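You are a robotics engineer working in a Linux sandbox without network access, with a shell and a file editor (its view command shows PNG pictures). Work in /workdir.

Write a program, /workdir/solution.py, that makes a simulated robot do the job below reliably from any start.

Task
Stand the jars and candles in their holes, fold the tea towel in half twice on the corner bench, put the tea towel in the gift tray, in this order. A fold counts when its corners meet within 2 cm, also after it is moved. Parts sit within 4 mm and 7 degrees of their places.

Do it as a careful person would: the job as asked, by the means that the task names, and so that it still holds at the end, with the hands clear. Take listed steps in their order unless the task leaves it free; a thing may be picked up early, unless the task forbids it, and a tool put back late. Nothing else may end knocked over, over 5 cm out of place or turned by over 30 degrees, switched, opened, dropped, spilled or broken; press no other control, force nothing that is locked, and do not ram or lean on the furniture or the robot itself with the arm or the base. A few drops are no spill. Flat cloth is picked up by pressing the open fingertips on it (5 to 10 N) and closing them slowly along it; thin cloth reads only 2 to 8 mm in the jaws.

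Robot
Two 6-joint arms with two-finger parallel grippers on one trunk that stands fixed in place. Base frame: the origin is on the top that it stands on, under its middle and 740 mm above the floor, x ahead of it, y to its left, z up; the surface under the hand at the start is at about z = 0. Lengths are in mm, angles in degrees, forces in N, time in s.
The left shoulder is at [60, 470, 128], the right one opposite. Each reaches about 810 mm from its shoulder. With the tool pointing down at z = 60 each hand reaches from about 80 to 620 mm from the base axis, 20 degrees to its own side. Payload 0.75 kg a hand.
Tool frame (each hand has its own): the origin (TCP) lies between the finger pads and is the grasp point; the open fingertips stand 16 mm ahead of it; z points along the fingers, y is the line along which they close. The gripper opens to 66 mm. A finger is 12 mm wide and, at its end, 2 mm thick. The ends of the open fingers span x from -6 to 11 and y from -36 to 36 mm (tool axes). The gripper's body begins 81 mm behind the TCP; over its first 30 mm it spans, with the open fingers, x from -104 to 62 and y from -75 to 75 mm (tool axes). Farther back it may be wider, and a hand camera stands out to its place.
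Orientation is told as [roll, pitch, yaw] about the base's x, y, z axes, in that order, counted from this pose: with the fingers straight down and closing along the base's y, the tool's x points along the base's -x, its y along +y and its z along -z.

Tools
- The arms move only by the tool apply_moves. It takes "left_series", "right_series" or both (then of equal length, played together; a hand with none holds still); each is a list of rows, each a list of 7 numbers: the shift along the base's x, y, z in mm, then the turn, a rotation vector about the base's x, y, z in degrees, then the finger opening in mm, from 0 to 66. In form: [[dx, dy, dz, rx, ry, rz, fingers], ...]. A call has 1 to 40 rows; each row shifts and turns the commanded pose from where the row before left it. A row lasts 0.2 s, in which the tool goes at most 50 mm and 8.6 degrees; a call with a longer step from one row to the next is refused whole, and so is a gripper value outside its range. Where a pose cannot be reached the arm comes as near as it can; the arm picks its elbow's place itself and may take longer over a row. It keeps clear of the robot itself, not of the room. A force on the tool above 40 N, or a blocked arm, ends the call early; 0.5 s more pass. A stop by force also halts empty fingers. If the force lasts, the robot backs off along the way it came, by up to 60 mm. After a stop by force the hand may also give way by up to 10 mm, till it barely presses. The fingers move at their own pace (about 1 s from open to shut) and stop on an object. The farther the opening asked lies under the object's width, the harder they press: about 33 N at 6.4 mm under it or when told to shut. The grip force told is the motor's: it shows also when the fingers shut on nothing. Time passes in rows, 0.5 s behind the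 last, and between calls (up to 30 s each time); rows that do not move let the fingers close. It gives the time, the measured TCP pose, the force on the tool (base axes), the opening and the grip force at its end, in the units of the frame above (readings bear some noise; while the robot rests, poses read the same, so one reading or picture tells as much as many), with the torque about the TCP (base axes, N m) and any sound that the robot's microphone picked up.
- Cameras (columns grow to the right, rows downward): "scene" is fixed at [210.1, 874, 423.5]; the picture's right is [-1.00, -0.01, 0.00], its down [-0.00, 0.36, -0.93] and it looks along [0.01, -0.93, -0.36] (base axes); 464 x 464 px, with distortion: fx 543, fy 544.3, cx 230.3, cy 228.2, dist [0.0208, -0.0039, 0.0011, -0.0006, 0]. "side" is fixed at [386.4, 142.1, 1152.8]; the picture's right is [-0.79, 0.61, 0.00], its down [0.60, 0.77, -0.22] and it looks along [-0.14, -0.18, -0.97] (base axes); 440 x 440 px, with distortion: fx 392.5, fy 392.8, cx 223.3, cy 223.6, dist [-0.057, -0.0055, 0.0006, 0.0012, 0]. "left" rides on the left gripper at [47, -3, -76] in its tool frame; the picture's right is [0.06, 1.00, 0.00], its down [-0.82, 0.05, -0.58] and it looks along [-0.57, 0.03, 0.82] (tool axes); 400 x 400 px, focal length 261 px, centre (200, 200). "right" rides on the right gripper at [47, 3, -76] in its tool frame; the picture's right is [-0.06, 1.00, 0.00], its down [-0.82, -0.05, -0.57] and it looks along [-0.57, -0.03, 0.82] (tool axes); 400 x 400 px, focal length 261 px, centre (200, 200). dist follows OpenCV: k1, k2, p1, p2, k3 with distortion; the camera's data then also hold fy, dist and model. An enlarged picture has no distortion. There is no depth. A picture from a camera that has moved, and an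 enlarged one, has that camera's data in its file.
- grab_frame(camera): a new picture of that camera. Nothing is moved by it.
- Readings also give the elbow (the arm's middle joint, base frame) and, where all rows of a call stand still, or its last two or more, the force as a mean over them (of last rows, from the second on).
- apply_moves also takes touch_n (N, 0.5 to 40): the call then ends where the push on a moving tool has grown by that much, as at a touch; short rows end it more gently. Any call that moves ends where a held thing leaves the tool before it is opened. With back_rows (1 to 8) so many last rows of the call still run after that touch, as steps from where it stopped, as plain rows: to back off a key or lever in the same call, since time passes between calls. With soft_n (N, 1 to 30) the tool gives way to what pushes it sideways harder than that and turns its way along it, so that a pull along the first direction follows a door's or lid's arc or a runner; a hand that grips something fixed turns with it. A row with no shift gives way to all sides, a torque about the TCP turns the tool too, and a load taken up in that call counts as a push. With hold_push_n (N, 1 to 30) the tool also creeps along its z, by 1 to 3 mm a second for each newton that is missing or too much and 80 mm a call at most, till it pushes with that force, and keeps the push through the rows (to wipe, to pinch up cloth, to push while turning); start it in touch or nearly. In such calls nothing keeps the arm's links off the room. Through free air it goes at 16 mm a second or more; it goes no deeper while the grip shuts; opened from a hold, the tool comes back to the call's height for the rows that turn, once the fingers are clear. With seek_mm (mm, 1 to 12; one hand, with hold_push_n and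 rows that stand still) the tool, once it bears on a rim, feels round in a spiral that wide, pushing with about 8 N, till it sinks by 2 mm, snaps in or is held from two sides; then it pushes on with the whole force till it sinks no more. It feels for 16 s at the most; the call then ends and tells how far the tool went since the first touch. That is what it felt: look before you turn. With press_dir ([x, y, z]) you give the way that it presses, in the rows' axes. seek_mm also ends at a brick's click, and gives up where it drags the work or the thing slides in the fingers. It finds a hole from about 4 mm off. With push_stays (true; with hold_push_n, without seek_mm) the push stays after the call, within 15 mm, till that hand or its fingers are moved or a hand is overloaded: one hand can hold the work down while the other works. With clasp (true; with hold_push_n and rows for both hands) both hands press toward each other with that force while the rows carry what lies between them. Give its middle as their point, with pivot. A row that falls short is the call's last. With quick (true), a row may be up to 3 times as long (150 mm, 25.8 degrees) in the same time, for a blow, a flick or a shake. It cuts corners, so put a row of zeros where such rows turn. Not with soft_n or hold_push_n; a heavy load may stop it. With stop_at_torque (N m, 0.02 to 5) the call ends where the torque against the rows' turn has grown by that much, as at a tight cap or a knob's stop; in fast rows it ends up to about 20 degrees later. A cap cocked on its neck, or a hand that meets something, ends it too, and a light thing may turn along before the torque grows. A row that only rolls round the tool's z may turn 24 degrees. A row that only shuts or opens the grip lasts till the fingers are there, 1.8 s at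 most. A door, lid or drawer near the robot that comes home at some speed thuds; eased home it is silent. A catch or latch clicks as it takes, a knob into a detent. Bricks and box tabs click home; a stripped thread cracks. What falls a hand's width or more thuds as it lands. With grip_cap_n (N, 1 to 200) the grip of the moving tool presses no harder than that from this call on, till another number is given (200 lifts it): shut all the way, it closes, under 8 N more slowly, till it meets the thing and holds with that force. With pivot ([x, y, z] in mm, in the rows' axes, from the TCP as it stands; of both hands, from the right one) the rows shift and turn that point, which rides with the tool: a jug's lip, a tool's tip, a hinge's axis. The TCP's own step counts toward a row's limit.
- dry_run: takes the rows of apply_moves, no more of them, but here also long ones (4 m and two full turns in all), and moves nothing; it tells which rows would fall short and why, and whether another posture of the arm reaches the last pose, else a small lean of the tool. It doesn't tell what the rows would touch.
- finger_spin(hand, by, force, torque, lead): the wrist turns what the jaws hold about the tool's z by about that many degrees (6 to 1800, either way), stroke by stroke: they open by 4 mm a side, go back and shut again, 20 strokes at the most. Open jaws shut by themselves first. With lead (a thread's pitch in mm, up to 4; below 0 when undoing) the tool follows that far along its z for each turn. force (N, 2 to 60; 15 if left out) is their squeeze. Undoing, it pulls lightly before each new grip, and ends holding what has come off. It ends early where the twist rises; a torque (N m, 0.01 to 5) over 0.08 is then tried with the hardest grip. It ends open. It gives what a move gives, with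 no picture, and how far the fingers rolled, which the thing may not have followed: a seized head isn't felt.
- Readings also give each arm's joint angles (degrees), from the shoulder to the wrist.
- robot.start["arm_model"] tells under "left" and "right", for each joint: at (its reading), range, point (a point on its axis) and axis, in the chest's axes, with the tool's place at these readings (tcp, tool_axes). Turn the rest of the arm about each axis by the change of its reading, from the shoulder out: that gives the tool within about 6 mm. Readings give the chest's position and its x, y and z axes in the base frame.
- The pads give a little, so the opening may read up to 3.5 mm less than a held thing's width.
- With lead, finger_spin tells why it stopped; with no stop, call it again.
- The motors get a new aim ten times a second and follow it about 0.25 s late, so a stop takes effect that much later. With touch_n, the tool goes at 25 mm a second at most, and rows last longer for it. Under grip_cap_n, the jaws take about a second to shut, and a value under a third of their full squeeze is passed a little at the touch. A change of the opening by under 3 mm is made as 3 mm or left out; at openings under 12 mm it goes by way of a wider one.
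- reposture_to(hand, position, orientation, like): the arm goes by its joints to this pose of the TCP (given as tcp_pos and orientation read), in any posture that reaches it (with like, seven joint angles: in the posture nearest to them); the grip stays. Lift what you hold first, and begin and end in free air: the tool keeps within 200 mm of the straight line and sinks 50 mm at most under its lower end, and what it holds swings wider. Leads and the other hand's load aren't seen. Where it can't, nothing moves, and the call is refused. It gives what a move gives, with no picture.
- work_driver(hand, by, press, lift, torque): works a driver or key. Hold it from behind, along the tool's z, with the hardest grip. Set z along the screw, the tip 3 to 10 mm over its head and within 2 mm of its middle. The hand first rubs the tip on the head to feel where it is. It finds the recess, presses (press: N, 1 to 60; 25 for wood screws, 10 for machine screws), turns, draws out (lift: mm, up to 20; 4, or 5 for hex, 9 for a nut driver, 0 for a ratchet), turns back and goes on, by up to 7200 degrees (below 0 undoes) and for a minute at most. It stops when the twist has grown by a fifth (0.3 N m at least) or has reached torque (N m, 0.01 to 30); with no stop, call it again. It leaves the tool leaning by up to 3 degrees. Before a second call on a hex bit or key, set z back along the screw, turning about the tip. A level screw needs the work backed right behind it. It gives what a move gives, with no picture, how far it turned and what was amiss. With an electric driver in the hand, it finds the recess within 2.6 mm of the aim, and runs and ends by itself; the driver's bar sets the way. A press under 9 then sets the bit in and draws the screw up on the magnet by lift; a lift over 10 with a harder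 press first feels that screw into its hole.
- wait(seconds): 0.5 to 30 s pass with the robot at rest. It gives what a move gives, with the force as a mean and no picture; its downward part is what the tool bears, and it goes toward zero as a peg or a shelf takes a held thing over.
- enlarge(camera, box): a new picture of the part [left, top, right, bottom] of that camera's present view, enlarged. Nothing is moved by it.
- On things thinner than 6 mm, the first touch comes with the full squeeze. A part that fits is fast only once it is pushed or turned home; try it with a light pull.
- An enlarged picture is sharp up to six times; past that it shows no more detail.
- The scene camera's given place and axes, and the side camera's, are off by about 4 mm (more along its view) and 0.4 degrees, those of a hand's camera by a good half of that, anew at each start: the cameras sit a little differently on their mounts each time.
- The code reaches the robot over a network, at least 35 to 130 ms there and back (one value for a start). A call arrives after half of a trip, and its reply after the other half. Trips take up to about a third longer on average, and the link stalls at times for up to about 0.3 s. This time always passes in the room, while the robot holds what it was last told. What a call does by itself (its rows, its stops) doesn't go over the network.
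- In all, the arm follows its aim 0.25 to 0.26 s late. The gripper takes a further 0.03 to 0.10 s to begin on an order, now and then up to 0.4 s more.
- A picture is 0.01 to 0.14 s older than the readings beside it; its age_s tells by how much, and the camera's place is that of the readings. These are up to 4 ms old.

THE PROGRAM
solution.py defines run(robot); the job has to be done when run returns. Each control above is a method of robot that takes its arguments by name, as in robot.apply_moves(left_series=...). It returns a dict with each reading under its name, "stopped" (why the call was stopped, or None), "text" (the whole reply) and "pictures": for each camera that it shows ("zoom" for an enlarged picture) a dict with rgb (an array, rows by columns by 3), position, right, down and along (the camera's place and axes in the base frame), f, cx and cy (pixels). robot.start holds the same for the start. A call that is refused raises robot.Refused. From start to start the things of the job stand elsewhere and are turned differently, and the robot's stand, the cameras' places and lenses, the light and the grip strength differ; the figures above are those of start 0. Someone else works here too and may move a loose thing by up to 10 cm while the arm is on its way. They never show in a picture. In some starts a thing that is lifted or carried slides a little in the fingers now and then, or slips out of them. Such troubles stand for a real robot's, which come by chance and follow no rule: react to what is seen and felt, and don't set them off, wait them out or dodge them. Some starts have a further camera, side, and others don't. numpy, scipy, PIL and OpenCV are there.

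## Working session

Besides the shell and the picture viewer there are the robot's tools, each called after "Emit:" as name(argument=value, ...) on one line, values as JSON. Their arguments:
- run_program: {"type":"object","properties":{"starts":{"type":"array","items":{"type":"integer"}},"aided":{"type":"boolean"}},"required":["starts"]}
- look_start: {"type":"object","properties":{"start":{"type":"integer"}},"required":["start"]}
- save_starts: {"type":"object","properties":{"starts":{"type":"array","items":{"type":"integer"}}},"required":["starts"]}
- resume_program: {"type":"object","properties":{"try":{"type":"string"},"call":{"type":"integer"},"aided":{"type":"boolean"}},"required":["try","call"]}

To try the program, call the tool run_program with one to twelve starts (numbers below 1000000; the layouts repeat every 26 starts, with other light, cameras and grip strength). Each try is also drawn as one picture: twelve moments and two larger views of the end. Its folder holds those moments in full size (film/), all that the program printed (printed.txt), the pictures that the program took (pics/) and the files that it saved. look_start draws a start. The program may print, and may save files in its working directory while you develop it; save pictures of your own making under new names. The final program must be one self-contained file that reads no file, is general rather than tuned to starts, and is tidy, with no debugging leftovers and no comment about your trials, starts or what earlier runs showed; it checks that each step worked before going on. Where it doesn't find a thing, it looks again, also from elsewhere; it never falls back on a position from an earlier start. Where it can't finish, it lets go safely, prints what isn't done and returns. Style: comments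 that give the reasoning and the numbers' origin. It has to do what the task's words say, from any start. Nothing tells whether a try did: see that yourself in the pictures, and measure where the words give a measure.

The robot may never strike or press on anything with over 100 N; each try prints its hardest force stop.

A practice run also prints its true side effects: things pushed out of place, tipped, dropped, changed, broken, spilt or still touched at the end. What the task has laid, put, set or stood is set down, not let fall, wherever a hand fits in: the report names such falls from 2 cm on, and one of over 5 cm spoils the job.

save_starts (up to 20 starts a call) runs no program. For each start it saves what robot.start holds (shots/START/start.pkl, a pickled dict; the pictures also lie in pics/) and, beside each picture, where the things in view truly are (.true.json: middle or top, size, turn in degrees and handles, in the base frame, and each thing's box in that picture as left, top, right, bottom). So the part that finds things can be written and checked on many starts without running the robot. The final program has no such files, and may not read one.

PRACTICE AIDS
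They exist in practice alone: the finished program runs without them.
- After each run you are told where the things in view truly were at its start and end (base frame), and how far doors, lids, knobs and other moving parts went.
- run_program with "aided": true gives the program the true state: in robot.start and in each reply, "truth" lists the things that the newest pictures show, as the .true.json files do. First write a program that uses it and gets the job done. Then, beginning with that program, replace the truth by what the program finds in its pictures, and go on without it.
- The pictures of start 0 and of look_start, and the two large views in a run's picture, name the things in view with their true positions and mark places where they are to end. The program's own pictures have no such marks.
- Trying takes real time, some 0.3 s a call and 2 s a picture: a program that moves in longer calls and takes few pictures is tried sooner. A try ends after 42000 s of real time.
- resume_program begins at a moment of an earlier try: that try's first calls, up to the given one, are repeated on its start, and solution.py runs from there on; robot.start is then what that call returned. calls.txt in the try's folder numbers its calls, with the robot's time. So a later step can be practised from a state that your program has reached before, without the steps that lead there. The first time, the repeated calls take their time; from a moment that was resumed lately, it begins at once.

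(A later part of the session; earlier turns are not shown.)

View /workdir/viz/a.png

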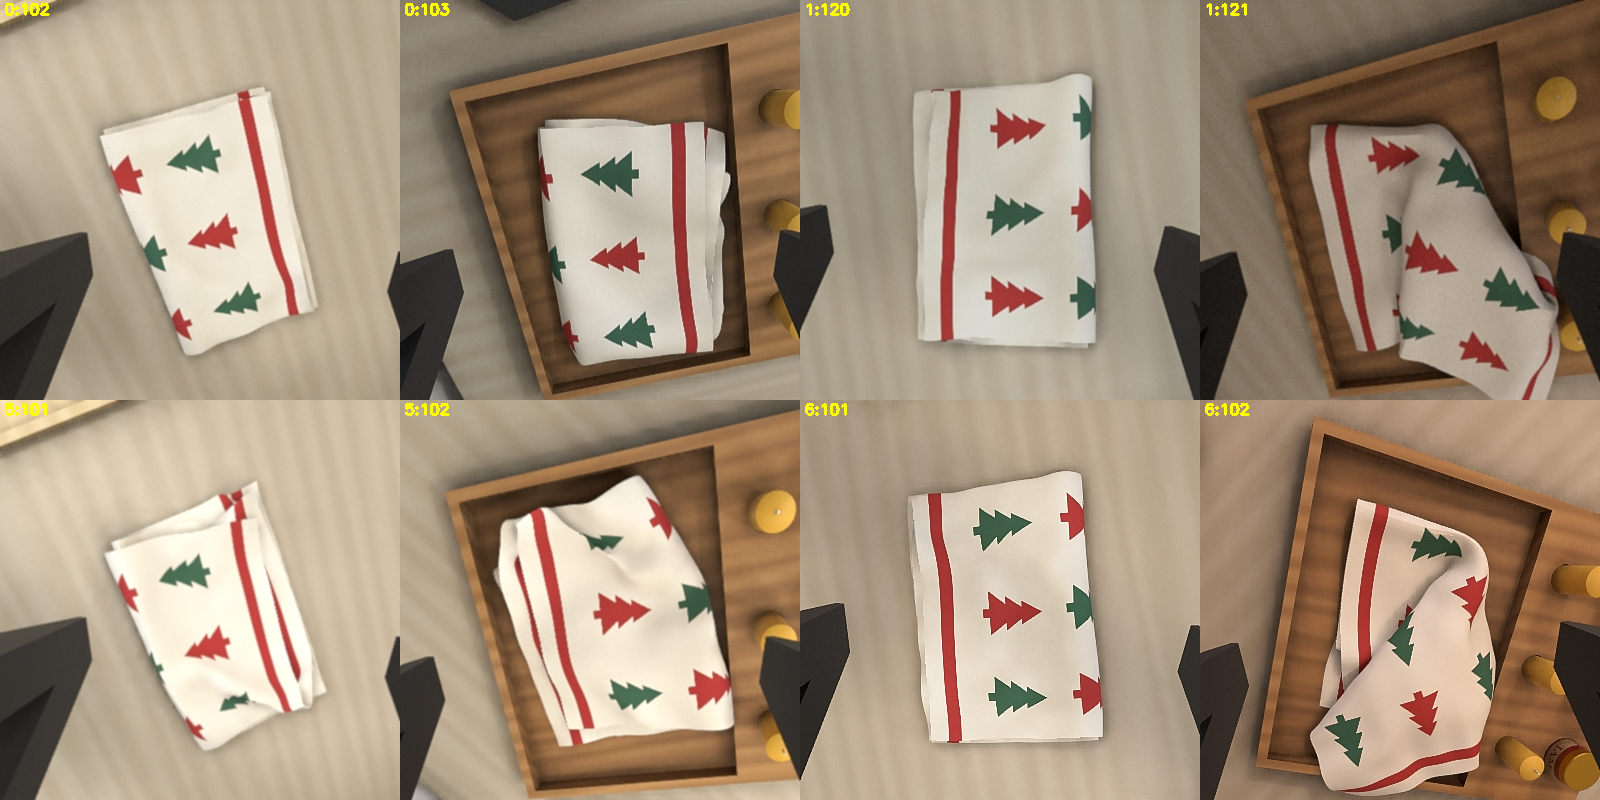

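```bash
cd /workdir && cat src/10_core.py src/20_motion.py && cat dev/devlib.py && cat exp/n2.py
```

```text
from itertools import combinations, product

import numpy as np
import cv2
from scipy import ndimage
from scipy.optimize import least_squares, linear_sum_assignment
from scipy.spatial.transform import Rotation, Slerp

# All lengths are in mm, all angles in degrees, all places in the base frame.

LEFT, RIGHT = "left", "right"
HANDS = (LEFT, RIGHT)
SIDE = {LEFT: 1, RIGHT: -1}
OTHER = {LEFT: RIGHT, RIGHT: LEFT}
UP = np.array([0.0, 0.0, 1.0])


class Trouble(Exception):
    """A step did not work, and trying it again did not help."""


# ---------------------------------------------------------------- geometry

def vec(*parts):
    return np.hstack(parts).astype(float)


def on_bench(v):
    return vec(v[:2], 0)


def norm(v):
    return float(np.linalg.norm(v))


def unit(v):
    return np.asarray(v, float) / max(norm(v), 1e-9)


def wrap(angle):
    return (angle + 180.0) % 360.0 - 180.0


def heading(v):
    return float(np.degrees(np.arctan2(v[1], v[0])))


def toward(angle):
    return np.array([np.cos(np.radians(angle)), np.sin(np.radians(angle)), 0.0])


def turn(rotvec):
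    return cv2.Rodrigues(np.radians(np.asarray(rotvec, float)))[0]


def rotvec(matrix):
    return Rotation.from_matrix(matrix).as_rotvec(degrees=True)


def turn_y(angle):
    return turn([0, angle, 0])


def turn_z(angle):
    return turn([0, 0, angle])


FINGERS_DOWN = np.diag([-1.0, 1.0, -1.0])


def tool_axes(yaw, lean=0.0):
    """Tool axes with the hand camera facing `yaw` and the fingers leaning that way by `lean`.

    The lean is about the closing line, so both fingertips stay at one height."""
    return turn_z(yaw) @ turn_y(-lean) @ FINGERS_DOWN


# ---------------------------------------------------------------- arm kinematics

# From robot.start["arm_model"]: the elbow lies 300 mm along and 60 mm ahead of the upper arm,
# the wrist's middle 300 mm beyond it and the TCP 200 mm beyond that.
SHOULDER = {hand: vec(60, 470 * SIDE[hand], 128) for hand in HANDS}
UPPER_ARM, FOREARM, HAND_LENGTH = vec(60, 0, 300), 300.0, 200.0
FINGERTIP = 16.0
# The joints' ranges with a margin. The shoulder leans back by 28 degrees at most, which keeps
# the elbow off the wall and the cabinet; the wrist stays off its singular straight posture.
JOINT_LOW = vec(-40, -28, 19, -145, 12, -168)
JOINT_HIGH = vec(115, 67, 163, 145, 122, 168)


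def links(hand, q):
    """The axes of each link, and the places of elbow, wrist and TCP, at joint angles q."""
    s = -SIDE[hand]
    frames = [turn_z(s * q[0])]
    for step in (turn_y(q[1]), turn_y(q[2]), turn_z(s * q[3]), turn_y(q[4]), turn_z(s * q[5])):
        frames.append(frames[-1] @ step)
    elbow = SHOULDER[hand] + frames[1] @ UPPER_ARM
    wrist = elbow + FOREARM * frames[2][:, 2]
    return frames, elbow, wrist, wrist + HAND_LENGTH * frames[5][:, 2]


def joints(hand, place, axes):
    """Joint angles (elbow up) for a TCP pose; beyond reach, those of the stretched arm."""
    s = -SIDE[hand]
    w = place - HAND_LENGTH * axes[:, 2] - SHOULDER[hand]
    upper = norm(UPPER_ARM)
    bend = np.arccos(np.clip((w @ w - upper ** 2 - FOREARM ** 2) / (2 * upper * FOREARM), -1, 1))
    rise = np.arctan2(np.hypot(w[0], w[1]), w[2]) - np.arctan2(
        FOREARM * np.sin(bend), upper + FOREARM * np.cos(bend))
    q1 = np.degrees(rise - np.arctan2(UPPER_ARM[0], UPPER_ARM[2]))
    pitch = np.degrees(rise + bend)
    m = (turn_z(heading(w)) @ turn_y(pitch)).T @ axes
    return vec(s * heading(w), q1, pitch - q1, s * heading(m[:, 2]),
               np.degrees(np.arccos(np.clip(m[2, 2], -1, 1))), s * heading((-m[2, 0], m[2, 1])))


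def joint_margin(hand, place, axes):
    """Degrees left to the nearest end of a joint's range; below 0 if out of reach."""
    q = joints(hand, place, axes)
    return float(min((q - JOINT_LOW).min(), (JOINT_HIGH - q).min()))


def joint_lag(hand, q):
    """How far each joint's command stands from the joint: by weight, and either way by friction.

    Fitted to resting readings: both grow with the lever of the links that a joint carries."""
    frames, *places = links(hand, q)
    elbow, wrist, tcp = ((place - SHOULDER[hand]) @ frames[0][:, 0] / 400 for place in places)
    outer = 0.77 * wrist + 0.23 * tcp
    sag = vec(0, 0.45 * elbow + 0.9 * outer, 0.55 * (outer - elbow), 0, 0, 0)
    return -sag, vec(0.1, 0.42, 0.1, 0.06, 0.2, 0.08) + vec(0, 0.47, 0.8, 0, 0, 0) * abs(sag)


# The hand as balls (x, y, z, radius) in tool axes, from the given sizes and from pictures: one shut
# finger from its tip on; then the rail, motor, hand camera, the wide mount opposite to it, and wrist.
FINGER_BALLS = np.array([[4, 1, 8, 9], [2, 10, -15, 17], [-2, 17, -42, 25]], float)
HAND_BALLS = np.array([[-10, 55, -75, 38], [-10, -55, -75, 38], [-12, 0, -80, 38], [-15, 0, -115, 42],
                       [48, 0, -78, 18], [-65, 0, -120, 25], [-100, 0, -110, 28], [0, 0, -160, 45],
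                       [0, 0, -200, 45]], float)
# The trunk: a post 100 mm high, and a mast that leans back from it.
TRUNK_BALLS = np.array([[0, 0, z, 52] for z in (10, 45, 80)] + [[-0.3 * z, 0, 100 + z, 28] for z in range(30, 500, 35)])


def arm_balls(hand, place, axes, opening):
    _, elbow, wrist, _ = links(hand, joints(hand, place, axes))
    finger = FINGER_BALLS + [0, opening / 2, 0, 0]
    own = np.vstack([finger, finger * [1, -1, 1, 1], HAND_BALLS])
    forearm = [vec(wrist + share * (elbow - wrist), 35) for share in np.linspace(0.15, 1, 7)]
    return np.vstack([np.c_[place + own[:, :3] @ axes.T, own[:, 3]], forearm])


def ball_gap(these, those):
    return float((np.linalg.norm(these[:, None, :3] - those[:, :3], axis=2) - these[:, 3:] - those[:, 3]).min())


def clearance(poses, opening=66.0):
    """The least gap that arms in these poses leave to each other and to the trunk."""
    balls = [arm_balls(hand, *pose, opening) for hand, pose in poses.items()]
    return min(ball_gap(these, those) for these, those in combinations(balls + [TRUNK_BALLS], 2))


# ---------------------------------------------------------------- moving

ROW_TIME, ROW_TURN, MAX_ROWS = 0.2, 7.8, 40


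def parked(hand):
    return vec(300, 330 * SIDE[hand], 280), tool_axes(0)


class Arm:
    """One arm: its last reading, and how far each joint's command stands ahead of it (its play).

    The command itself is never told. For each joint, a Kalman filter over the play and the
    friction's size learns both from where the free arm comes to rest."""

    def __init__(self, hand):
        self.hand = hand
        self.play, self.friction = np.zeros(6), np.ones(6)
        self.doubt = np.tile(np.diag([1.0, 0.25 ** 2]), (6, 1, 1))
        self.asked_opening = None
        self.bias = PoseBias(hand)

    def read(self, reply):
        get = lambda name: reply[f"{self.hand}_{name}"]
        self.read_place = vec(get("tcp_pos"))
        self.read_axes = Rotation.from_euler("xyz", get("orientation"), degrees=True).as_matrix() @ FINGERS_DOWN
        self.force = vec(get("wrist_force"))
        self.opening = get("opening")
        self.grip = get("grasp_force")
        if self.asked_opening is None:
            self.asked_opening = 0.0 if self.grip > 5 else min(self.opening, 66.0)

    @property
    def pose(self):
        return self.bias.true_pose(self.read_place, self.read_axes)

    @property
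    def place(self):
        return self.pose[0]

    @property
    def axes(self):
        return self.pose[1]

    def command(self, q):
        frames, _, _, tcp = links(self.hand, q + joint_lag(self.hand, q)[0] + self.play)
        return tcp, frames[5]

    def rows(self, poses, opening):
        """Rows that take the arm through `poses` (as read), with the joints' lag allowed for."""
        q = joints(self.hand, self.read_place, self.read_axes)
        place, axes = self.command(q)
        rows, play = [], self.play
        for pose in poses:
            next_q = joints(self.hand, *pose)
            friction = joint_lag(self.hand, next_q)[1] * self.friction
            self.play = np.clip(self.play + 5 * (next_q - q), -friction, friction)
            next_place, next_axes = self.command(next_q)
            rows.append(vec(next_place - place, rotvec(next_axes @ axes.T), opening).tolist())
            q, place, axes = next_q, next_place, next_axes
        self.play = play
        return rows

    def moved(self, rows, reply, bearing):
        """Takes a move's reply; what the rows asked and the joints did not follow is their play."""
        before = expected = joints(self.hand, self.read_place, self.read_axes)
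        place, axes = self.command(before)
        for row in rows:
            place, axes = place + row[:3], turn(row[3:6]) @ axes
            asked = joints(self.hand, place, axes)
            weight, friction = joint_lag(self.hand, expected)
            way = np.clip((asked - weight - expected) / (friction * self.friction), -1, 1)
            expected = asked - weight - way * friction * self.friction
        self.read(reply)
        self.asked_opening = rows[-1][6]
        q = joints(self.hand, self.read_place, self.read_axes)
        weight, friction = joint_lag(self.hand, q)
        self.play = asked - q - weight
        if reply["stopped"] or f"{self.hand} hand out of reach" in reply["text"]:
            self.play = np.clip(-weight, -friction, friction)
        elif not bearing:
            self.doubt[:, 0, 0] += (0.15 * friction) ** 2 * (abs(q - before).sum() / 20 + 0.1)
            for j in range(6):
                if abs(q[j] - before[j]) > 0.08 and abs(way[j]) > 0.9:
                    self.learn_play(j, np.sign(way[j]) * friction[j])
                elif abs(self.play[j]) > friction[j] * self.friction[j]:
                    self.learn_play(j, np.sign(self.play[j]) * friction[j])

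    def learn_play(self, j, edge):
        """Joint j was dragged along, so its play is truly at this edge of the friction's band."""
        slopes, noise = vec(1, edge), (0.3 * abs(edge) + 0.02) ** 2
        surprise = self.play[j] - edge * self.friction[j]
        if surprise ** 2 > 6 * (slopes @ self.doubt[j] @ slopes + noise):
            # The robot has shifted the command by itself, as it does to keep up a push.
            self.doubt[j, 0, 0] += 25 * surprise ** 2
        gain = self.doubt[j] @ slopes / (slopes @ self.doubt[j] @ slopes + noise)
        self.doubt[j] -= np.outer(gain, slopes @ self.doubt[j])
        self.play[j] -= gain[0] * surprise
        self.friction[j] = np.clip(self.friction[j] + gain[1] * surprise, 0.4, 1.8)


class Body:
    """Moves the two arms along straight lines between true poses."""

    def __init__(self, robot):
        self.robot = robot
        self.arm = {hand: Arm(hand) for hand in HANDS}
        for arm in self.arm.values():
            arm.read(robot.start)

    def apply(self, series, bearing=False, **options):
        """Plays rows for one hand or both; gives why they were stopped, or None.

        `bearing` tells that the move ends against something, which says nothing about friction."""
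        parts = np.max([[np.ceil(max(norm(row[:3]) / 49.5, norm(row[3:6]) / 8.5, 1)) for row in rows]
                        for rows in series.values()], axis=0).astype(int).tolist()
        series = {hand: [[v / n for v in row[:6]] + row[6:] for row, n in zip(rows, parts) for _ in range(n)]
                  for hand, rows in series.items()}
        count = len(next(iter(series.values())))
        for first in range(0, count, MAX_ROWS):
            part = {hand: rows[first:first + MAX_ROWS] for hand, rows in series.items()}
            reply = self.robot.apply_moves(**{f"{hand}_series": rows for hand, rows in part.items()}, **options)
            for hand, arm in self.arm.items():
                if hand in part:
                    arm.moved(part[hand], reply, bearing or "hold_push_n" in options)
                else:
                    arm.read(reply)
            self.reply = reply
            if reply["stopped"]:
                return reply["stopped"]
        return None

    def follow(self, paths, speed=220.0, opening=None, rest=1, **options):
        """Takes each hand in `paths` through its list of (place, axes), the hands in step."""
        knots = {}
        for hand, path in paths.items():
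            arm = self.arm[hand]
            places, axes = zip((arm.read_place, arm.read_axes), *(arm.bias.read_pose(*pose) for pose in path))
            knots[hand] = np.array(places), Rotation.from_matrix(np.array(axes))
        length = np.max([np.maximum(np.linalg.norm(np.diff(places, axis=0), axis=1) / (speed * ROW_TIME),
                                    np.degrees((turns[1:] * turns[:-1].inv()).magnitude()) / ROW_TURN)
                         for places, turns in knots.values()], axis=0)
        times = vec(0, np.cumsum(np.maximum(length, 1e-3)))
        ticks = np.linspace(0, times[-1], int(np.ceil(times[-1])) + 1)[1:]
        series = {}
        for hand, (places, turns) in knots.items():
            arm = self.arm[hand]
            poses = zip(np.array([np.interp(ticks, times, column) for column in places.T]).T,
                        Slerp(times, turns)(ticks).as_matrix())
            asked = arm.asked_opening if opening is None else opening
            series[hand] = arm.rows(poses, asked) + [[0] * 6 + [asked]] * rest
        return self.apply(series, **options)

    def move(self, hand, place, axes=None, **options):
        axes = self.arm[hand].axes if axes is None else axes
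        return self.follow({hand: [(vec(place), axes)]}, **options)

    def route(self, hand, goal, height, spread):
        """Up to `height`, outward by `spread`, by the joints to the same beside the goal, and in to it."""
        ends = [(vec(place[:2], max(place[2], height)), axes) for place, axes in (self.arm[hand].pose, goal)]
        floor = min(place[2] for place, _ in ends)
        aside = [joints(hand, place + [0, SIDE[hand] * spread, 0], axes) for place, axes in ends]
        between = [links(hand, q) for q in np.linspace(*aside, 14)]
        between = [(vec(tcp[:2], max(tcp[2], floor)), frames[5]) for frames, _, _, tcp in between]
        return [ends[0]] + between + [ends[1], goal]

    def travel(self, goals, height=150.0, **options):
        """Moves to the poses in `goals`, not sideways below `height`, and keeps the arms apart.

        Up there the joints go straight to their goal, so no joint leaves its range on the way."""
        still = {hand: self.arm[hand].pose for hand in HANDS if hand not in goals}
        for spread, lift in ((0, 0), (70, 0), (150, 0), (150, 120), (240, 120)):
            paths = {hand: self.route(hand, goal, height + lift, spread) for hand, goal in goals.items()}
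            gaps = [clearance({**still, **dict(zip(paths, poses))}, 40) for poses in zip(*paths.values())]
            if min(gaps) >= min(20, gaps[0] - 3, gaps[-1] - 3):
                return self.follow(paths, **options)
        raise Trouble("the arms are in each other's way")

    def park(self, hands=HANDS, **options):
        return self.travel({hand: parked(hand) for hand in hands}, **options)

    def settle(self, goals, tolerance=2.0, tries=3, **options):
        """Moves to the poses in `goals` and takes up what the soft joints leave over."""
        for _ in range(tries):
            stopped = self.follow({hand: [pose] for hand, pose in goals.items()}, rest=1, **options)
            goals = {hand: pose for hand, pose in goals.items()
                     if norm(self.arm[hand].place - pose[0]) > tolerance}
            if stopped or not goals:
                return stopped
        return None

    def shift(self, shifts, rows=1, **options):
        """Shifts the command as it stands, as is needed while a hand bears on something."""
        return self.apply({hand: [vec(vec(by) / rows, 0, 0, 0, self.arm[hand].asked_opening).tolist()] * rows
                           for hand, by in shifts.items()}, **options)

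    def fingers(self, hands, openings, **options):
        return self.apply({hand: [[0] * 6 + [float(o)] for o in openings] for hand in hands}, **options)
# development wrapper: logs calls, truth and pictures
import pickle, json, cv2, numpy as np, time, os
np.set_printoptions(precision=1,suppress=True,linewidth=200)
class Spy:
    def __init__(s,robot,savepics=False):
        s._r=robot; s.start=robot.start; s.Refused=robot.Refused; s.truth=robot.start.get('truth'); s.n=0; s.np=0
        s.f=open('log.txt','w',buffering=1); s.clock=robot.start.get('clock',0); s.last=robot.start; s.savepics=savepics; s.tag=''
    def log(s,*a): print(*a,file=s.f)
    def __getattr__(s,name):
        fn=getattr(s._r,name)
        def call(**kw):
            s.n+=1
            try: r=fn(**kw)
            except s.Refused as e:
                s.log(f'#{s.n} {name} REFUSED {e}'); raise
            s.truth=r.get('truth',s.truth)
            if 'clock' in r:
                s.clock=r['clock']; s.last=r
                with open('moves.pkl','ab') as f: pickle.dump((name,kw,{k:v for k,v in r.items() if k not in('pictures','text','truth')}),f)
                o={k:(len(v) if k.endswith('series') else v) for k,v in kw.items()}
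                hs=[h for h in('left','right') if h+'_series' in kw] or ['left','right']
                s.log(f'#{s.n} t={s.clock} {name[:5]}',' '.join(f'{k[:6]}={v}' for k,v in o.items()),' | '.join(f"{h[0]} {r[h+'_tcp_pos']} {r[h+'_orientation']} F{r[h+'_wrist_force']} o{r[h+'_opening']} g{r[h+'_grasp_force']}" for h in hs))
                extra=[l for l in r['text'].split('\n') if not l.startswith(('clock','left_','right_','chest','left joints','right joints'))]
                if extra: s.log('   TEXT',extra)
            if r.get('pictures'):
                s.np+=1; p=list(r['pictures'].values())[0]
                s.log(f'#{s.n} pic {s.np} {kw} {s.tag}')
                pickle.dump(dict(pic={k:v for k,v in p.items() if k!='rgb'},kw=kw,tag=s.tag,call=s.n,last={k:v for k,v in s.last.items() if k not in('pictures','text','truth','arm_model')},truth=s.truth),open(f'p{s.np:03d}.pkl','wb'))
                cv2.imwrite(f'p{s.np:03d}.png',p['rgb'][:,:,::-1])
            return r
        return call
    def thing(s,name): return [t for t in s.truth if t['name']==name]
    def corners(s): return np.array(s.thing('tea towel')[0]['own_corners'])
    def towel(s,msg=''):
        t=s.thing('tea towel')[0]; m=f"   towel {msg} {[[int(v) for v in c] for c in t['own_corners']]} open {t['lies_open']} top {t['top_z']} "+str({k:v for k,v in t.items() if k not in('name','own_corners','lies_open','top_z','corners','box','centre')} or '')
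        s.log(m); print(m); return t
    def zoomat(s,cam,p,half):
        c=s.start['pictures'].get(cam) if cam in('scene','side') else None
        if c is None:
            c=s.grab_frame(camera=cam)['pictures'][cam]
            if cam in ('scene','side'): s.start['pictures'][cam]=c
        q=np.array([c['right'],c['down'],c['along']])@(np.array(p)-c['position']); u=c['f']*q[:2]/q[2]+[c['cx'],c['cy']]; r=c['f']*half/q[2]
        W=c['rgb'].shape[0]; r=min(r,W/2-1); u=np.clip(u,r,W-r)
        return s.enlarge(camera=cam,box=[int(v) for v in(u[0]-r,u[1]-r,u[0]+r,u[1]+r)])
def run(robot):
    begin(robot,'093')
    e.look(LEFT)
    C=S.corners(); note(truth_line())
    half=t.measure_half(raised(S.thing('tea towel')[0]['centre'],0),0)
    _c=ClothHands.carry; k=[0]
    def c(self,*a,**kw):
        r=_c(self,*a,**kw); k[0]+=1
        if k[0] in (1,2,3,4,5,10):
            p=half.top.at(130,-110)+20*UP
            S.zoomat('scene',p,130); note('step',k[0],'pic',S.np,L.opening,R.opening,t.tip(LEFT).round(),t.tip(RIGHT).round())
        return r
    ClothHands.carry=c
    note(t.fold_over(half))
    t.measure_quarter(half.top.at(LENGTH/4,WIDTH/4),half.top.angle+90)
```

```bash
cd /workdir && cat src/80_spread.py src/75_site.py
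```

```text
# ---------------------------------------------------------------- handling cloth

# A grip sits this far inside a long edge, on the stripe.
GRIP_INSET = 21.0
# This opening gathers the top layer alone.
PINCH = 44


def tipped(hand, place, angle, roll=0.0, leans=range(15, 75, 3), opening=0, side=None):
    """The fingertips at `place`, closing along `angle` and tipped that way by `roll`.

    They lean to the right of it (`side` 1, as suits the left hand) or to the left by the first of
    `leans` that is within reach. With an `opening`, the place is that of the lower fingertip."""
    def leaning(lean):
        axes = turn(-roll * toward(angle + 90)) @ tool_axes(angle - 90 * (side or SIDE[hand]), lean)
        return tip_at(place + np.sign(opening * axes[2, 1]) * (opening / 2 + 1) * axes[:, 1], axes)

    return max(map(leaning, leans), key=lambda pose: min(joint_margin(hand, *pose), 2))


class ClothHands:
    """Looks at the towel, and presses, drags, pinches and carries it."""

    def __init__(self, body, eyes):
        self.body, self.eyes, self.site = body, eyes, Site(eyes)
        self.lane_middle, self.lane_angle, self.lane_gap = vec(320, 30, 0), 0.0, 0.0
        self.chance = np.random.default_rng(0)

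    def tip(self, hand):
        place, axes = self.body.arm[hand].pose
        return place + axes @ TIP

    def in_lane(self, along, across, height=0.0):
        return self.lane_middle + turn_z(self.lane_angle) @ vec(along, across, height)

    def look(self, height=2.0):
        """The whole towel, seen by both hands from above the lane, or from elsewhere if need be."""
        pictures = []
        for x, y in ((0, 0), (70, 0), (0, 130), (0, -130), (-70, 0), (0, -280)):
            middle = self.lane_middle + [x, y, 0]
            self.body.travel({hand: looking_at(hand, middle + [-60, 130 * SIDE[hand], 380],
                                               middle + [80, 50 * SIDE[hand], 0], 180 - 15 * SIDE[hand])
                              for hand in HANDS}, opening=66)
            pictures += [self.eyes.look(hand) for hand in HANDS]
            for picture in pictures[-2:]:
                self.site.notice(picture)
            cloth = Cloth(pictures, height)
            if cloth.whole:
                return Cloth(pictures + [self.eyes.look(hand, cloth.rim[::20], 50) for hand in HANDS], height)
        raise Trouble("the tea towel is not to be seen")

    def look_over(self, hand, points):
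        """An enlarged picture of these points from above."""
        middle = np.mean(points, axis=0)
        poses = [looking_at(hand, middle + back * toward(heading(SHOULDER[hand] - middle)) + height * UP, middle, facing)
                 for facing in range(0, 360, 15) for back, height in ((30, 330), (50, 390), (110, 400))]
        pose = max(poses, key=lambda pose: 20 * min(joint_margin(hand, *pose) - 3, 0) + 40 * -pose[1][2, 2]
                   + min(self.eyes.room_in_view(hand, pose, points), 25) - 0.05 * abs(joints(hand, *pose)[5]))
        self.body.travel({hand: pose, OTHER[hand]: parked(OTHER[hand])}, opening=66)
        return self.eyes.look(hand, points, 15)

    def touch_down(self, poses, opening, push, rows=3):
        """Sets the fingertips on the cloth from above, in one steady descent so that both bear."""
        body = self.body
        for hand in HANDS:
            if hand not in poses and body.arm[hand].place[2] > 100 and abs(body.arm[hand].place[1]) < 300:
                body.park([hand])
        body.travel({hand: lifted(pose, 50) for hand, pose in poses.items()}, opening=opening, height=120)
        body.follow({hand: [lifted(pose, 16)] for hand, pose in poses.items()}, speed=100)
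        body.follow({hand: [lifted(pose, -1)] for hand, pose in poses.items()}, speed=40, bearing=True)
        body.fingers(poses, [opening] * rows, hold_push_n=push)

    def lift_off(self, hands, by=50):
        # A push leaves the command some 20 mm below the fingertips.
        self.body.shift({hand: (by + 20) * UP for hand in hands}, rows=4)

    def glide(self, paths, step=14.0, **options):
        """Shifts and turns the commands as they stand, level, by the steps between the given poses."""
        rows = {hand: [] for hand in paths}
        for k in range(1, len(next(iter(paths.values())))):
            moves = {hand: vec(on_bench(path[k][0] - path[k - 1][0]), rotvec(path[k][1] @ path[k - 1][1].T))
                     for hand, path in paths.items()}
            count = int(max(max(norm(move[:3]) / step, norm(move[3:]) / 6) for move in moves.values())) + 1
            for hand, move in moves.items():
                rows[hand] += [vec(move / count, self.body.arm[hand].asked_opening).tolist()] * count
        return self.body.apply(rows, **options)

    def press_on(self, tracks, push):
        """Presses shut fingertips on the first of each hand's places; gives poses for them all, or None."""
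        ways = {hand: [(0.5 * lean + 0.1 * abs(wrap(yaw - heading(track[0] - SHOULDER[hand]))),
                        [tip_at(place, tool_axes(yaw, lean)) for place in track])
                       for yaw in range(0, 360, 30) for lean in (0, 15, 30)] for hand, track in tracks.items()}
        paths, short = self.site.best_ways(ways, 0)
        if short > 4:
            return None
        self.touch_down({hand: path[0] for hand, path in paths.items()}, 0, push, rows=2)
        return paths

    def drag(self, tracks, push=3):
        """Draws the cloth along each hand's list of places; says whether they were within reach."""
        if paths := self.press_on(tracks, push):
            self.glide(paths, hold_push_n=push)
            self.lift_off(paths)
        return bool(paths)

    def pinch(self, poses, push):
        """Gathers a ridge of cloth in each hand; steps of 4 mm make the jaws shut evenly."""
        self.touch_down(poses, PINCH, push)
        if self.body.fingers(poses, [*range(PINCH - 4, 11, -4), 0], hold_push_n=push):
            self.body.fingers(poses, [0, 0])

    def empty(self, hands):
        """Those of the hands that hold no cloth: a doubled layer reads 2 mm or more."""
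        return [hand for hand in hands if self.body.arm[hand].opening < 1.3]

    def take_up(self, ways, again=2):
        """Pinches the cloth in the best of these ways and lifts it a little; gives the poses, or None.

        A pinch comes up empty where only one fingertip bears, so it is tried again, tilted either way."""
        paths, short = self.site.best_ways(ways, PINCH)
        if short > 4:
            return None
        poses = {hand: path[0] for hand, path in paths.items()}
        self.pinch(poses, 8)
        for tilt in (0.8, -0.8)[:again]:
            if empty := self.empty(poses):
                self.let_go(empty)
                self.pinch({hand: (poses[hand][0], poses[hand][1] @ turn([tilt, 0, 0])) for hand in empty}, 10)
        if self.empty(poses):
            self.let_go(list(poses))
            return None
        self.lift_off(poses, 30)
        return poses

    def let_go(self, hands):
        self.body.fingers(hands, [PINCH])
        self.lift_off(hands)

    @staticmethod
    def edge_grips(edge, inward):
        """Ways to pinch up a ridge that ends at this place of a long edge: best on the stripe."""
        return [(abs(lean - 12) + 3 * deeper, [tip_at(edge + (GRIP_INSET + deeper) * inward, tool_axes(heading(inward), lean))])
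                for lean in range(-12, 46, 6) for deeper in (0, 7, 14, 21)]

    @staticmethod
    def held_span(hand, pose, edge):
        """How far beside the towel's middle line a hand has to stay for the ridge to be just taut."""
        return SIDE[hand] * (WIDTH / 2 + 1 - norm(on_bench(pose[0] + pose[1] @ TIP - edge)))

    def facing_poses(self, middle, angle, spans, roll=0.0):
        """Both hands facing each other about `middle`, leaning in as little as their reach allows.

        `spans` gives each fingertip's place along and across `angle`; `roll` tips the fingers along it."""
        return {hand: tipped(hand, middle + turn_z(angle) @ vec(spans[hand], 0), angle, roll) for hand in HANDS}

    def carry(self, steps, **options):
        return self.body.follow({hand: [poses[hand] for poses in steps] for hand in steps[0]}, **options)


# ---------------------------------------------------------------- spreading the towel out

def end_pairs(corners, outward):
    """Pairs of open corners that belong to one end, the left hand's first; the best toward `outward` first."""
    pairs = []
    for one, other in product(corners, corners):
        way, between = unit(one.way() + other.way()), other.at(0) - one.at(0)
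        if (one.side > other.side and one.way() @ other.way() > 0.4 and abs(between @ way) < 90
                and 40 < between @ np.cross(UP, way) < WIDTH and one.merit + other.merit > 110):
            pairs.append((one, other) if between[1] < 0 else (other, one))
    return sorted(pairs, key=lambda pair: -sum(corner.merit + corner.at(0) @ outward for corner in pair))


class Spreader(ClothHands):
    """Draws the heap apart till one end lies open, hangs the towel from that end and lays it out.

    Where they can, the fingers press on a single layer: a fold that is pressed stays as a kink."""

    def room(self, points):
        """How far places on the bench lie from anything that a fingertip could strike."""
        return np.min([self.site.gap(points)] + [np.linalg.norm((points - part.foot)[..., :2], axis=-1) - 25
                                                 for part in self.site.loose_parts], axis=0)

    def press_spot(self, cloth, corners, direction):
        """The free spot farthest toward `direction`: at an open corner, or else on a stripe, or else any."""
        def merit(corner):
            # A square fold looks like a corner, but has no opposite one that is of the same hand.
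            opposite = any(other.side == corner.side and norm(other.at(0) - corner.at(0)) > 170 for other in corners)
            return corner.at(16) @ direction + 20 * opposite + 0.08 * corner.at(0)[0]

        outermost = (cloth.rim @ direction).max()
        outer = [corner for corner in corners
                 if corner.square and corner.at(0) @ direction > outermost - 50 and self.room(corner.at(16)) > 22]
        if outer:
            return max(outer, key=merit).at(16, 1)
        inside = distance_to(~cloth.mask) > 10
        spots = raised(cloth.plan.xy[inside], 0)
        return spots[(spots @ direction + 30 * cloth.stripes()[inside] + 20 * np.minimum(self.room(spots) - 28, 0)).argmax()]

    def track(self, start, goal):
        """A way for a fingertip from `start` to `goal` that bends round what is in between."""
        points, ways = np.linspace(start, goal, 13), np.array([toward(angle) for angle in range(0, 360, 20)])
        for _ in range(60):
            points[1:-1] += (points[:-2] + points[2:] - 2 * points[1:-1]) / 4
            for point in points[1:]:
                if (lack := 36 - self.room(point)) > 0:
                    point += lack * ways[self.room(point + 5 * ways).argmax()]
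        return list(points)

    def far_left(self):
        """Where the heap's left corner is to go: the far left corner of the lane, or a free spot near it."""
        spots = np.array([self.in_lane(along, across) for along in range(170, 50, -10) for across in range(110, 0, -5)])
        return spots[(np.linalg.norm(spots - spots[0], axis=1) + 5 * np.maximum(36 - self.room(spots), 0)).argmin()]

    def pull_apart(self, cloth, corners):
        """Pulls the heap's two ends apart along a diagonal of the lane, to 390 of their 430 mm.

        While the right end lies on the tray, the left one goes first, which thins the heap out."""
        axis = unit(cloth.farthest_from(cloth.middle) - cloth.middle)
        axis = axis * np.sign(axis @ toward(50)) if cloth.span > 280 else toward(90)
        spots = {hand: self.press_spot(cloth, corners, SIDE[hand] * axis) for hand in HANDS}
        tail = norm(cloth.rim[(cloth.rim @ axis).argmin()] - spots[RIGHT])
        goal = self.far_left()
        left = {LEFT: self.track(spots[LEFT], goal)}
        right = {RIGHT: self.track(spots[RIGHT], goal - (390 - max(tail - 25, 0)) * toward(self.lane_angle + 27))}
        return self.first_drag([left | right, left, right] if tail < 50 or cloth.span > 280 else [left, left | right])

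    def first_drag(self, choices):
        """Makes the first of these drags that is within reach and long enough to change something."""
        return any(self.drag(tracks) for tracks in choices if max(norm(way[-1] - way[0]) for way in tracks.values()) > 35)

    def widen(self, pair):
        """Draws the longer stripe of an end away from the shorter one, which comes free by that."""
        short, long = sorted(pair, key=lambda corner: corner.length)
        spot, out = long.at(20 if long.square else max(80, long.start + 20), 1), -long.side * np.cross(UP, long.way())
        goal = spot + (205 - (spot - short.at(20)) @ out) * out
        hands = sorted(HANDS, key=lambda hand: norm(goal - SHOULDER[hand]))
        return any(self.drag({hand: self.track(spot, goal)}) for hand in hands)

    def hang_out(self, pair):
        """Hangs the towel from a ridge near one end, so that it falls open, and lays it along the lane.

        Says whether it got hold of it."""
        grips, edges, ways = {}, {}, {}
        for hand, corner in zip(HANDS, pair):
            grips[hand] = max(min(corner.length - 25, 75.0), corner.start + 20, 30.0)
            edges[hand] = corner.at(grips[hand], -STRIPE_INSET)
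            ways[hand] = self.edge_grips(edges[hand], corner.side * np.cross(UP, corner.way(grips[hand])))
        if not (poses := self.take_up(ways)):
            return False
        grip = np.mean(list(grips.values()))
        spans = {hand: (grip - grips[hand], self.held_span(hand, poses[hand], edges[hand])) for hand in HANDS}
        hang, first, last = LENGTH - grip, -210, 190 - np.ptp(list(grips.values())) / 2
        pose = lambda along, height: self.facing_poses(self.in_lane(along, 0, height), self.lane_angle, spans)
        self.carry([pose(0, 0.7 * hang), pose(first, hang + 25)], speed=140, rest=4)
        # The hands go farther than the towel is long, so that its hem trails and does not tuck under.
        self.carry([pose(first + share * (last - first), 4 + height * hang)
                    for share, height in ((0, 0.98), (0.2, 0.88), (0.45, 0.6), (0.75, 0.27), (1, 0.02))], speed=120)
        self.let_go(HANDS)
        return True

    def shake_out(self, cloth, corners):
        """Hangs the towel from one spot at its rim and lays it down anew along the lane's diagonal."""
        for angle in self.chance.permutation(range(0, 360, 45)):
            spot = self.press_spot(cloth, corners, toward(angle))
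            inward = unit(cloth.middle - spot)
            ways = [(lean, [tip_at(spot + 20 * inward, tool_axes(heading(inward) + side, lean))])
                    for side in (90, -90) for lean in (0, 15, 30)]
            if self.take_up({LEFT: ways}):
                start, goal = self.in_lane(-150, -50), self.far_left()
                self.carry([{LEFT: tipped(LEFT, place, heading(place - SHOULDER[LEFT]) + 90)}
                            for place in (self.in_lane(0, 0, 300), start + 430 * UP, goal + 10 * UP)], speed=140)
                self.let_go([LEFT])
                return True
        return False

    def flat_layer(self, cloth):
        """The towel counted from its near end, if it lies flat and open from there to beyond its middle."""
        found = top_layer(cloth, toward(self.lane_angle))
        if found is None or len(found.own) < 8 or abs(wrap(found.angle - self.lane_angle)) > 18:
            return None
        # A wavy hem may keep the first column of trees from being found.
        for layer in (found, found.counted_from(TREE_COLUMNS[0] - TREE_COLUMNS[1])):
            ends = [cloth.reach(layer.at(20, v), -layer.u) - 20 for v in (-125, -100, -35, 30, 100, 125)]
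            if (np.abs(ends).max() < 9 and TREE_COLUMNS[3] <= layer.own[:, 0].max() <= TREE_COLUMNS[-1]
                    and sides_open(cloth, layer, 70) and sides_open(cloth, layer, LENGTH / 2)):
                return layer
        return None

    def survey(self):
        cloth = self.look()
        self.lane_middle, self.lane_angle, self.lane_gap = self.site.lane()
        return cloth

    def clear_tray(self):
        """Draws the towel off the tray's holes if it lies on or near them; gives it as last seen."""
        for _ in range(5):
            cloth = self.survey()
            holes = np.array([self.eyes.tray.to_base(at, 0) for _, at in HOLES])
            if cloth.distance(holes).min() > 42:
                return cloth
            corners = open_corners(cloth)
            nearest_hole = holes[cloth.distance(holes).argmin()]
            if not self.first_drag([
                    {LEFT: self.track(self.press_spot(cloth, corners, toward(90)), self.far_left())},
                    {RIGHT: self.track(self.press_spot(cloth, corners, unit(nearest_hole - cloth.middle)), self.in_lane(0, 10))}]):
                self.shake_out(cloth, corners)
        raise Trouble("the tea towel cannot be taken off the tray")

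    def spread(self):
        """Works on the towel till it lies flat in the lane; gives its layer."""
        hung, widened, pulls = False, False, 0
        for _ in range(9):
            cloth = self.survey()
            if layer := self.flat_layer(cloth):
                return layer
            # The end by which the towel has just hung lies at the far side, folded over.
            corners, outward = open_corners(cloth), toward(0) * (-0.3 if hung else 0.05)
            pairs = end_pairs(corners, outward) if cloth.span > 290 else []
            narrow = pairs and norm(pairs[0][0].at(40) - pairs[0][1].at(40)) < 150
            widened = narrow and not widened and self.widen(pairs[0])
            hung = not widened and any(self.hang_out(pair) for pair in pairs[:2])
            if widened or hung:
                pulls = 0
            elif pulls < 3 and self.pull_apart(cloth, corners):
                pulls += 1
            else:
                pulls = 0
                self.shake_out(cloth, corners)
        raise Trouble("the tea towel cannot be spread out")


def sides_open(cloth, layer, u):
    """Whether both stripes and the hems beside them show around that u, so are not folded away."""
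    us = u + np.arange(-50, 51, 5)
    return all(cloth.at(cloth.mask, layer.at(us, side * (WIDTH / 2 - 7))).mean() > 0.9
               and cloth.at(grow(cloth.red, 2), layer.at(us, side * (WIDTH / 2 - STRIPE_INSET))).mean() > 0.9
               for side in (1, -1))


# ---------------------------------------------------------------- the room left for the towel

# The board's floor and rim are 6 and 10 mm high; a candle on it or in its hole reaches up to 80 mm.
BOARD_FLOOR, BOARD_TOP, PARTS_TOP = 6.0, 10.0, 80.0


def rectangle(middle, angle, half, count=12):
    return vec(middle[:2], 0) + raised(box_sides(0, vec(half), count)[0] / 0.975, 0) @ turn_z(angle).T


def cheapest(choices, costs, lack):
    """The choice for which cost and `lack` are least together; the latter is slow to work out."""
    best = (np.inf, None)
    for index in np.argsort(costs):
        if costs[index] >= best[0]:
            break
        best = min(best, (costs[index] + lack(choices[index]), choices[index]), key=lambda entry: entry[0])
    return best[1]


class Site:
    """What the towel and the hands have to keep clear of: tray, board, parts, trunk and wall."""

    def __init__(self, eyes):
        self.eyes = eyes
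        self.plan = Plan((0, -100), (660, 620), 2.0)
        self.board = np.zeros(self.plan.shape, bool)
        self.from_board = np.full(self.plan.shape, 500.0)
        self.loose_parts = []

    def notice(self, picture):
        """Marks the board where the picture shows its tan, and clears it where it shows bench or towel."""
        seen = self.plan.draw(picture.lens, shrink(picture.free & (picture.light > 35), 2), BOARD_TOP) > 0.99
        warmth = self.plan.draw(picture.lens, blur(picture.warmth, 1.0), BOARD_TOP)
        yellow = self.plan.draw(picture.lens, picture.yellow, BOARD_TOP)
        tan = seen & (warmth > 0.11) & (yellow > -0.12) & (self.eyes.tray.distance(self.plan.xy) > 150)
        board = self.board & ~(seen & (warmth < 0.07)) | tan
        for piece in pieces(grow(shrink(board, 3), 3), 1000)[:1]:
            hull = cv2.convexHull(border(piece))
            self.board = cv2.fillConvexPoly(np.zeros(self.plan.shape, np.uint8), hull, 1) > 0
            self.from_board = distance_to(self.board) - distance_to(~self.board)
            self.from_board *= self.plan.step

    @property
    def board_edge(self):
        return np.min(self.plan.xy[self.board][:, 1], initial=250.0)

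    def board_gap(self, points):
        return sample(self.from_board, self.plan.cell(points), 300.0)

    def gap(self, points):
        """Level distance to the nearest thing. Cloth may brush the board, which is low and empty."""
        points = np.asarray(points)
        return np.min([self.eyes.tray.distance(points), self.board_gap(points) + 6, WALL_X - points[..., 0],
                       np.linalg.norm(points[..., :2], axis=-1) - 55], axis=0)

    def room(self, hand, pose, opening):
        """The least gap that an arm in this pose leaves to any of these things."""
        balls, tray = arm_balls(hand, *pose, opening), self.eyes.tray
        places, radii = balls[:, :3], balls[:, 3]
        tall = [(tray.to_base(at, 0), PART_RADIUS[kind]) for kind, at in HOLES]
        tall += [(part.middle, part.radius + 5) for part in self.loose_parts]
        prisms = [(np.maximum(tray.distance(places), -tray.distance(places, BAY_MIDDLE, BAY_HALF)), TRAY_TOP),
                  (self.board_gap(places), BOARD_TOP)]
        prisms += [(np.linalg.norm((places - foot)[:, :2], axis=1) - radius, PARTS_TOP) for foot, radius in tall]
        gaps = [np.hypot(np.maximum(beside, 0), np.maximum(places[:, 2] - top, 0)) - radii for beside, top in prisms]
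        # The balls behind the fingers are some 15 mm larger than the hand.
        above_bench = (places[:, 2] - radii)[2 * len(FINGER_BALLS):] + 15
        return min(np.min(gaps), above_bench.min(), (WALL_X - places[:, 0] - radii).min(), ball_gap(balls, TRUNK_BALLS))

    def lack(self, steps, opening):
        """By how many mm or degrees the worst of these sets of poses is out of reach or too near to something."""
        return max(max(2 - joint_margin(hand, *pose), 5 - self.room(hand, pose, opening), 0)
                   + max(8 - clearance(poses, opening), 0) for poses in steps for hand, pose in poses.items())

    def crowding(self, middles, angle, half):
        """How badly a rectangle of cloth at each of these places would run against something."""
        gaps = self.gap(np.asarray(middles)[..., None, :] + rectangle((0, 0), angle, half, 16))
        return np.maximum(14 - gaps.min(-1), 0) ** 2 / 14 + 0.05 * np.maximum(40 - gaps.min(-1), 0)

    def way_for(self, half, start, goal, handles):
        """The least crowded way for a rectangle of cloth between two poses (middle, angle).

        It goes in steps of up to 10 degrees and 30 mm, and keeps its `handles` well within reach."""
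        plan = Plan((120, -200), (470, 300), 10.0)
        turned = wrap(goal[1] - start[1])
        angles = start[1] + turned * vec([0] * 4, np.linspace(0, 1, int(abs(turned) / 10) + 2), [1] * 4)
        effort = 0.15 * (np.mgrid[-3:4, -3:4] ** 2).sum(0)
        totals = [np.linalg.norm(plan.points(0) - start[0], axis=2) ** 2]
        for angle in angles:
            cost = self.crowding(plan.points(0), angle, half)
            for hand, handle in handles.items():
                places = plan.points(0) + turn_z(angle) @ handle
                cost += np.maximum(170 - np.linalg.norm(places, axis=2), 0)
                cost += np.maximum(np.linalg.norm(places - on_bench(SHOULDER[hand]), axis=2) - 590, 0)
            totals.append(cost + ndimage.grey_erosion(totals[-1], structure=-effort, mode="nearest"))
        way = [goal]
        for total, angle in zip(totals[:0:-1], angles[::-1]):
            step = ((plan.points(0) - way[-1][0]) ** 2).sum(2) / plan.step ** 2
            way.append((plan.points(0).reshape(-1, 3)[(total + 0.15 * step + 1e3 * (step > 19)).argmin()], angle))
        return [start] + way[::-1]

    def best_ways(self, ways, opening):
        """Picks from each hand's list of (cost, poses) so that all is within reach and keeps clear.

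        Gives the poses for each hand, and by how many mm or degrees the best choice still falls short."""
        def lack(hand, poses):
            return (max(2 - min(joint_margin(hand, *pose) for pose in poses), 0)
                    + max(5 - min(self.room(hand, pose, opening) for pose in poses), 0))

        ranked = [sorted(((cost + 10 * (short := lack(hand, poses)), short, poses) for cost, poses in options),
                         key=lambda way: way[0])[:20] for hand, options in ways.items()]
        best = (np.inf, np.inf, None)
        for choice in sorted(product(*ranked), key=lambda choice: sum(way[0] for way in choice)):
            cost, short = (sum(way[i] for way in choice) for i in (0, 1))
            if cost >= best[0]:
                break
            paths = dict(zip(ways, (way[2] for way in choice)))
            close = max(10 - min(clearance(dict(zip(paths, poses)), opening) for poses in zip(*paths.values())), 0)
            best = min(best, (cost + 10 * close, short + close, paths), key=lambda entry: entry[0])
        return best[2], best[1]

    def lane(self):
        """The middle and heading of the roomiest place for the flat towel that both hands reach, and the gap it leaves."""
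        def gap(y, angle):
            return self.gap(rectangle((320, y), angle, (LENGTH / 2, WIDTH / 2), 24)).min()

        def score(place):
            room = gap(*place)
            return min(room, 15) + 0.2 * min(room, 45) - 0.1 * abs(place[0] - 20) - 0.4 * abs(place[1])

        y, angle = max(product(range(-60, 171, 4), range(-12, 13, 2)), key=score)
        return vec(320, y, 0), float(angle), gap(y, angle)
```

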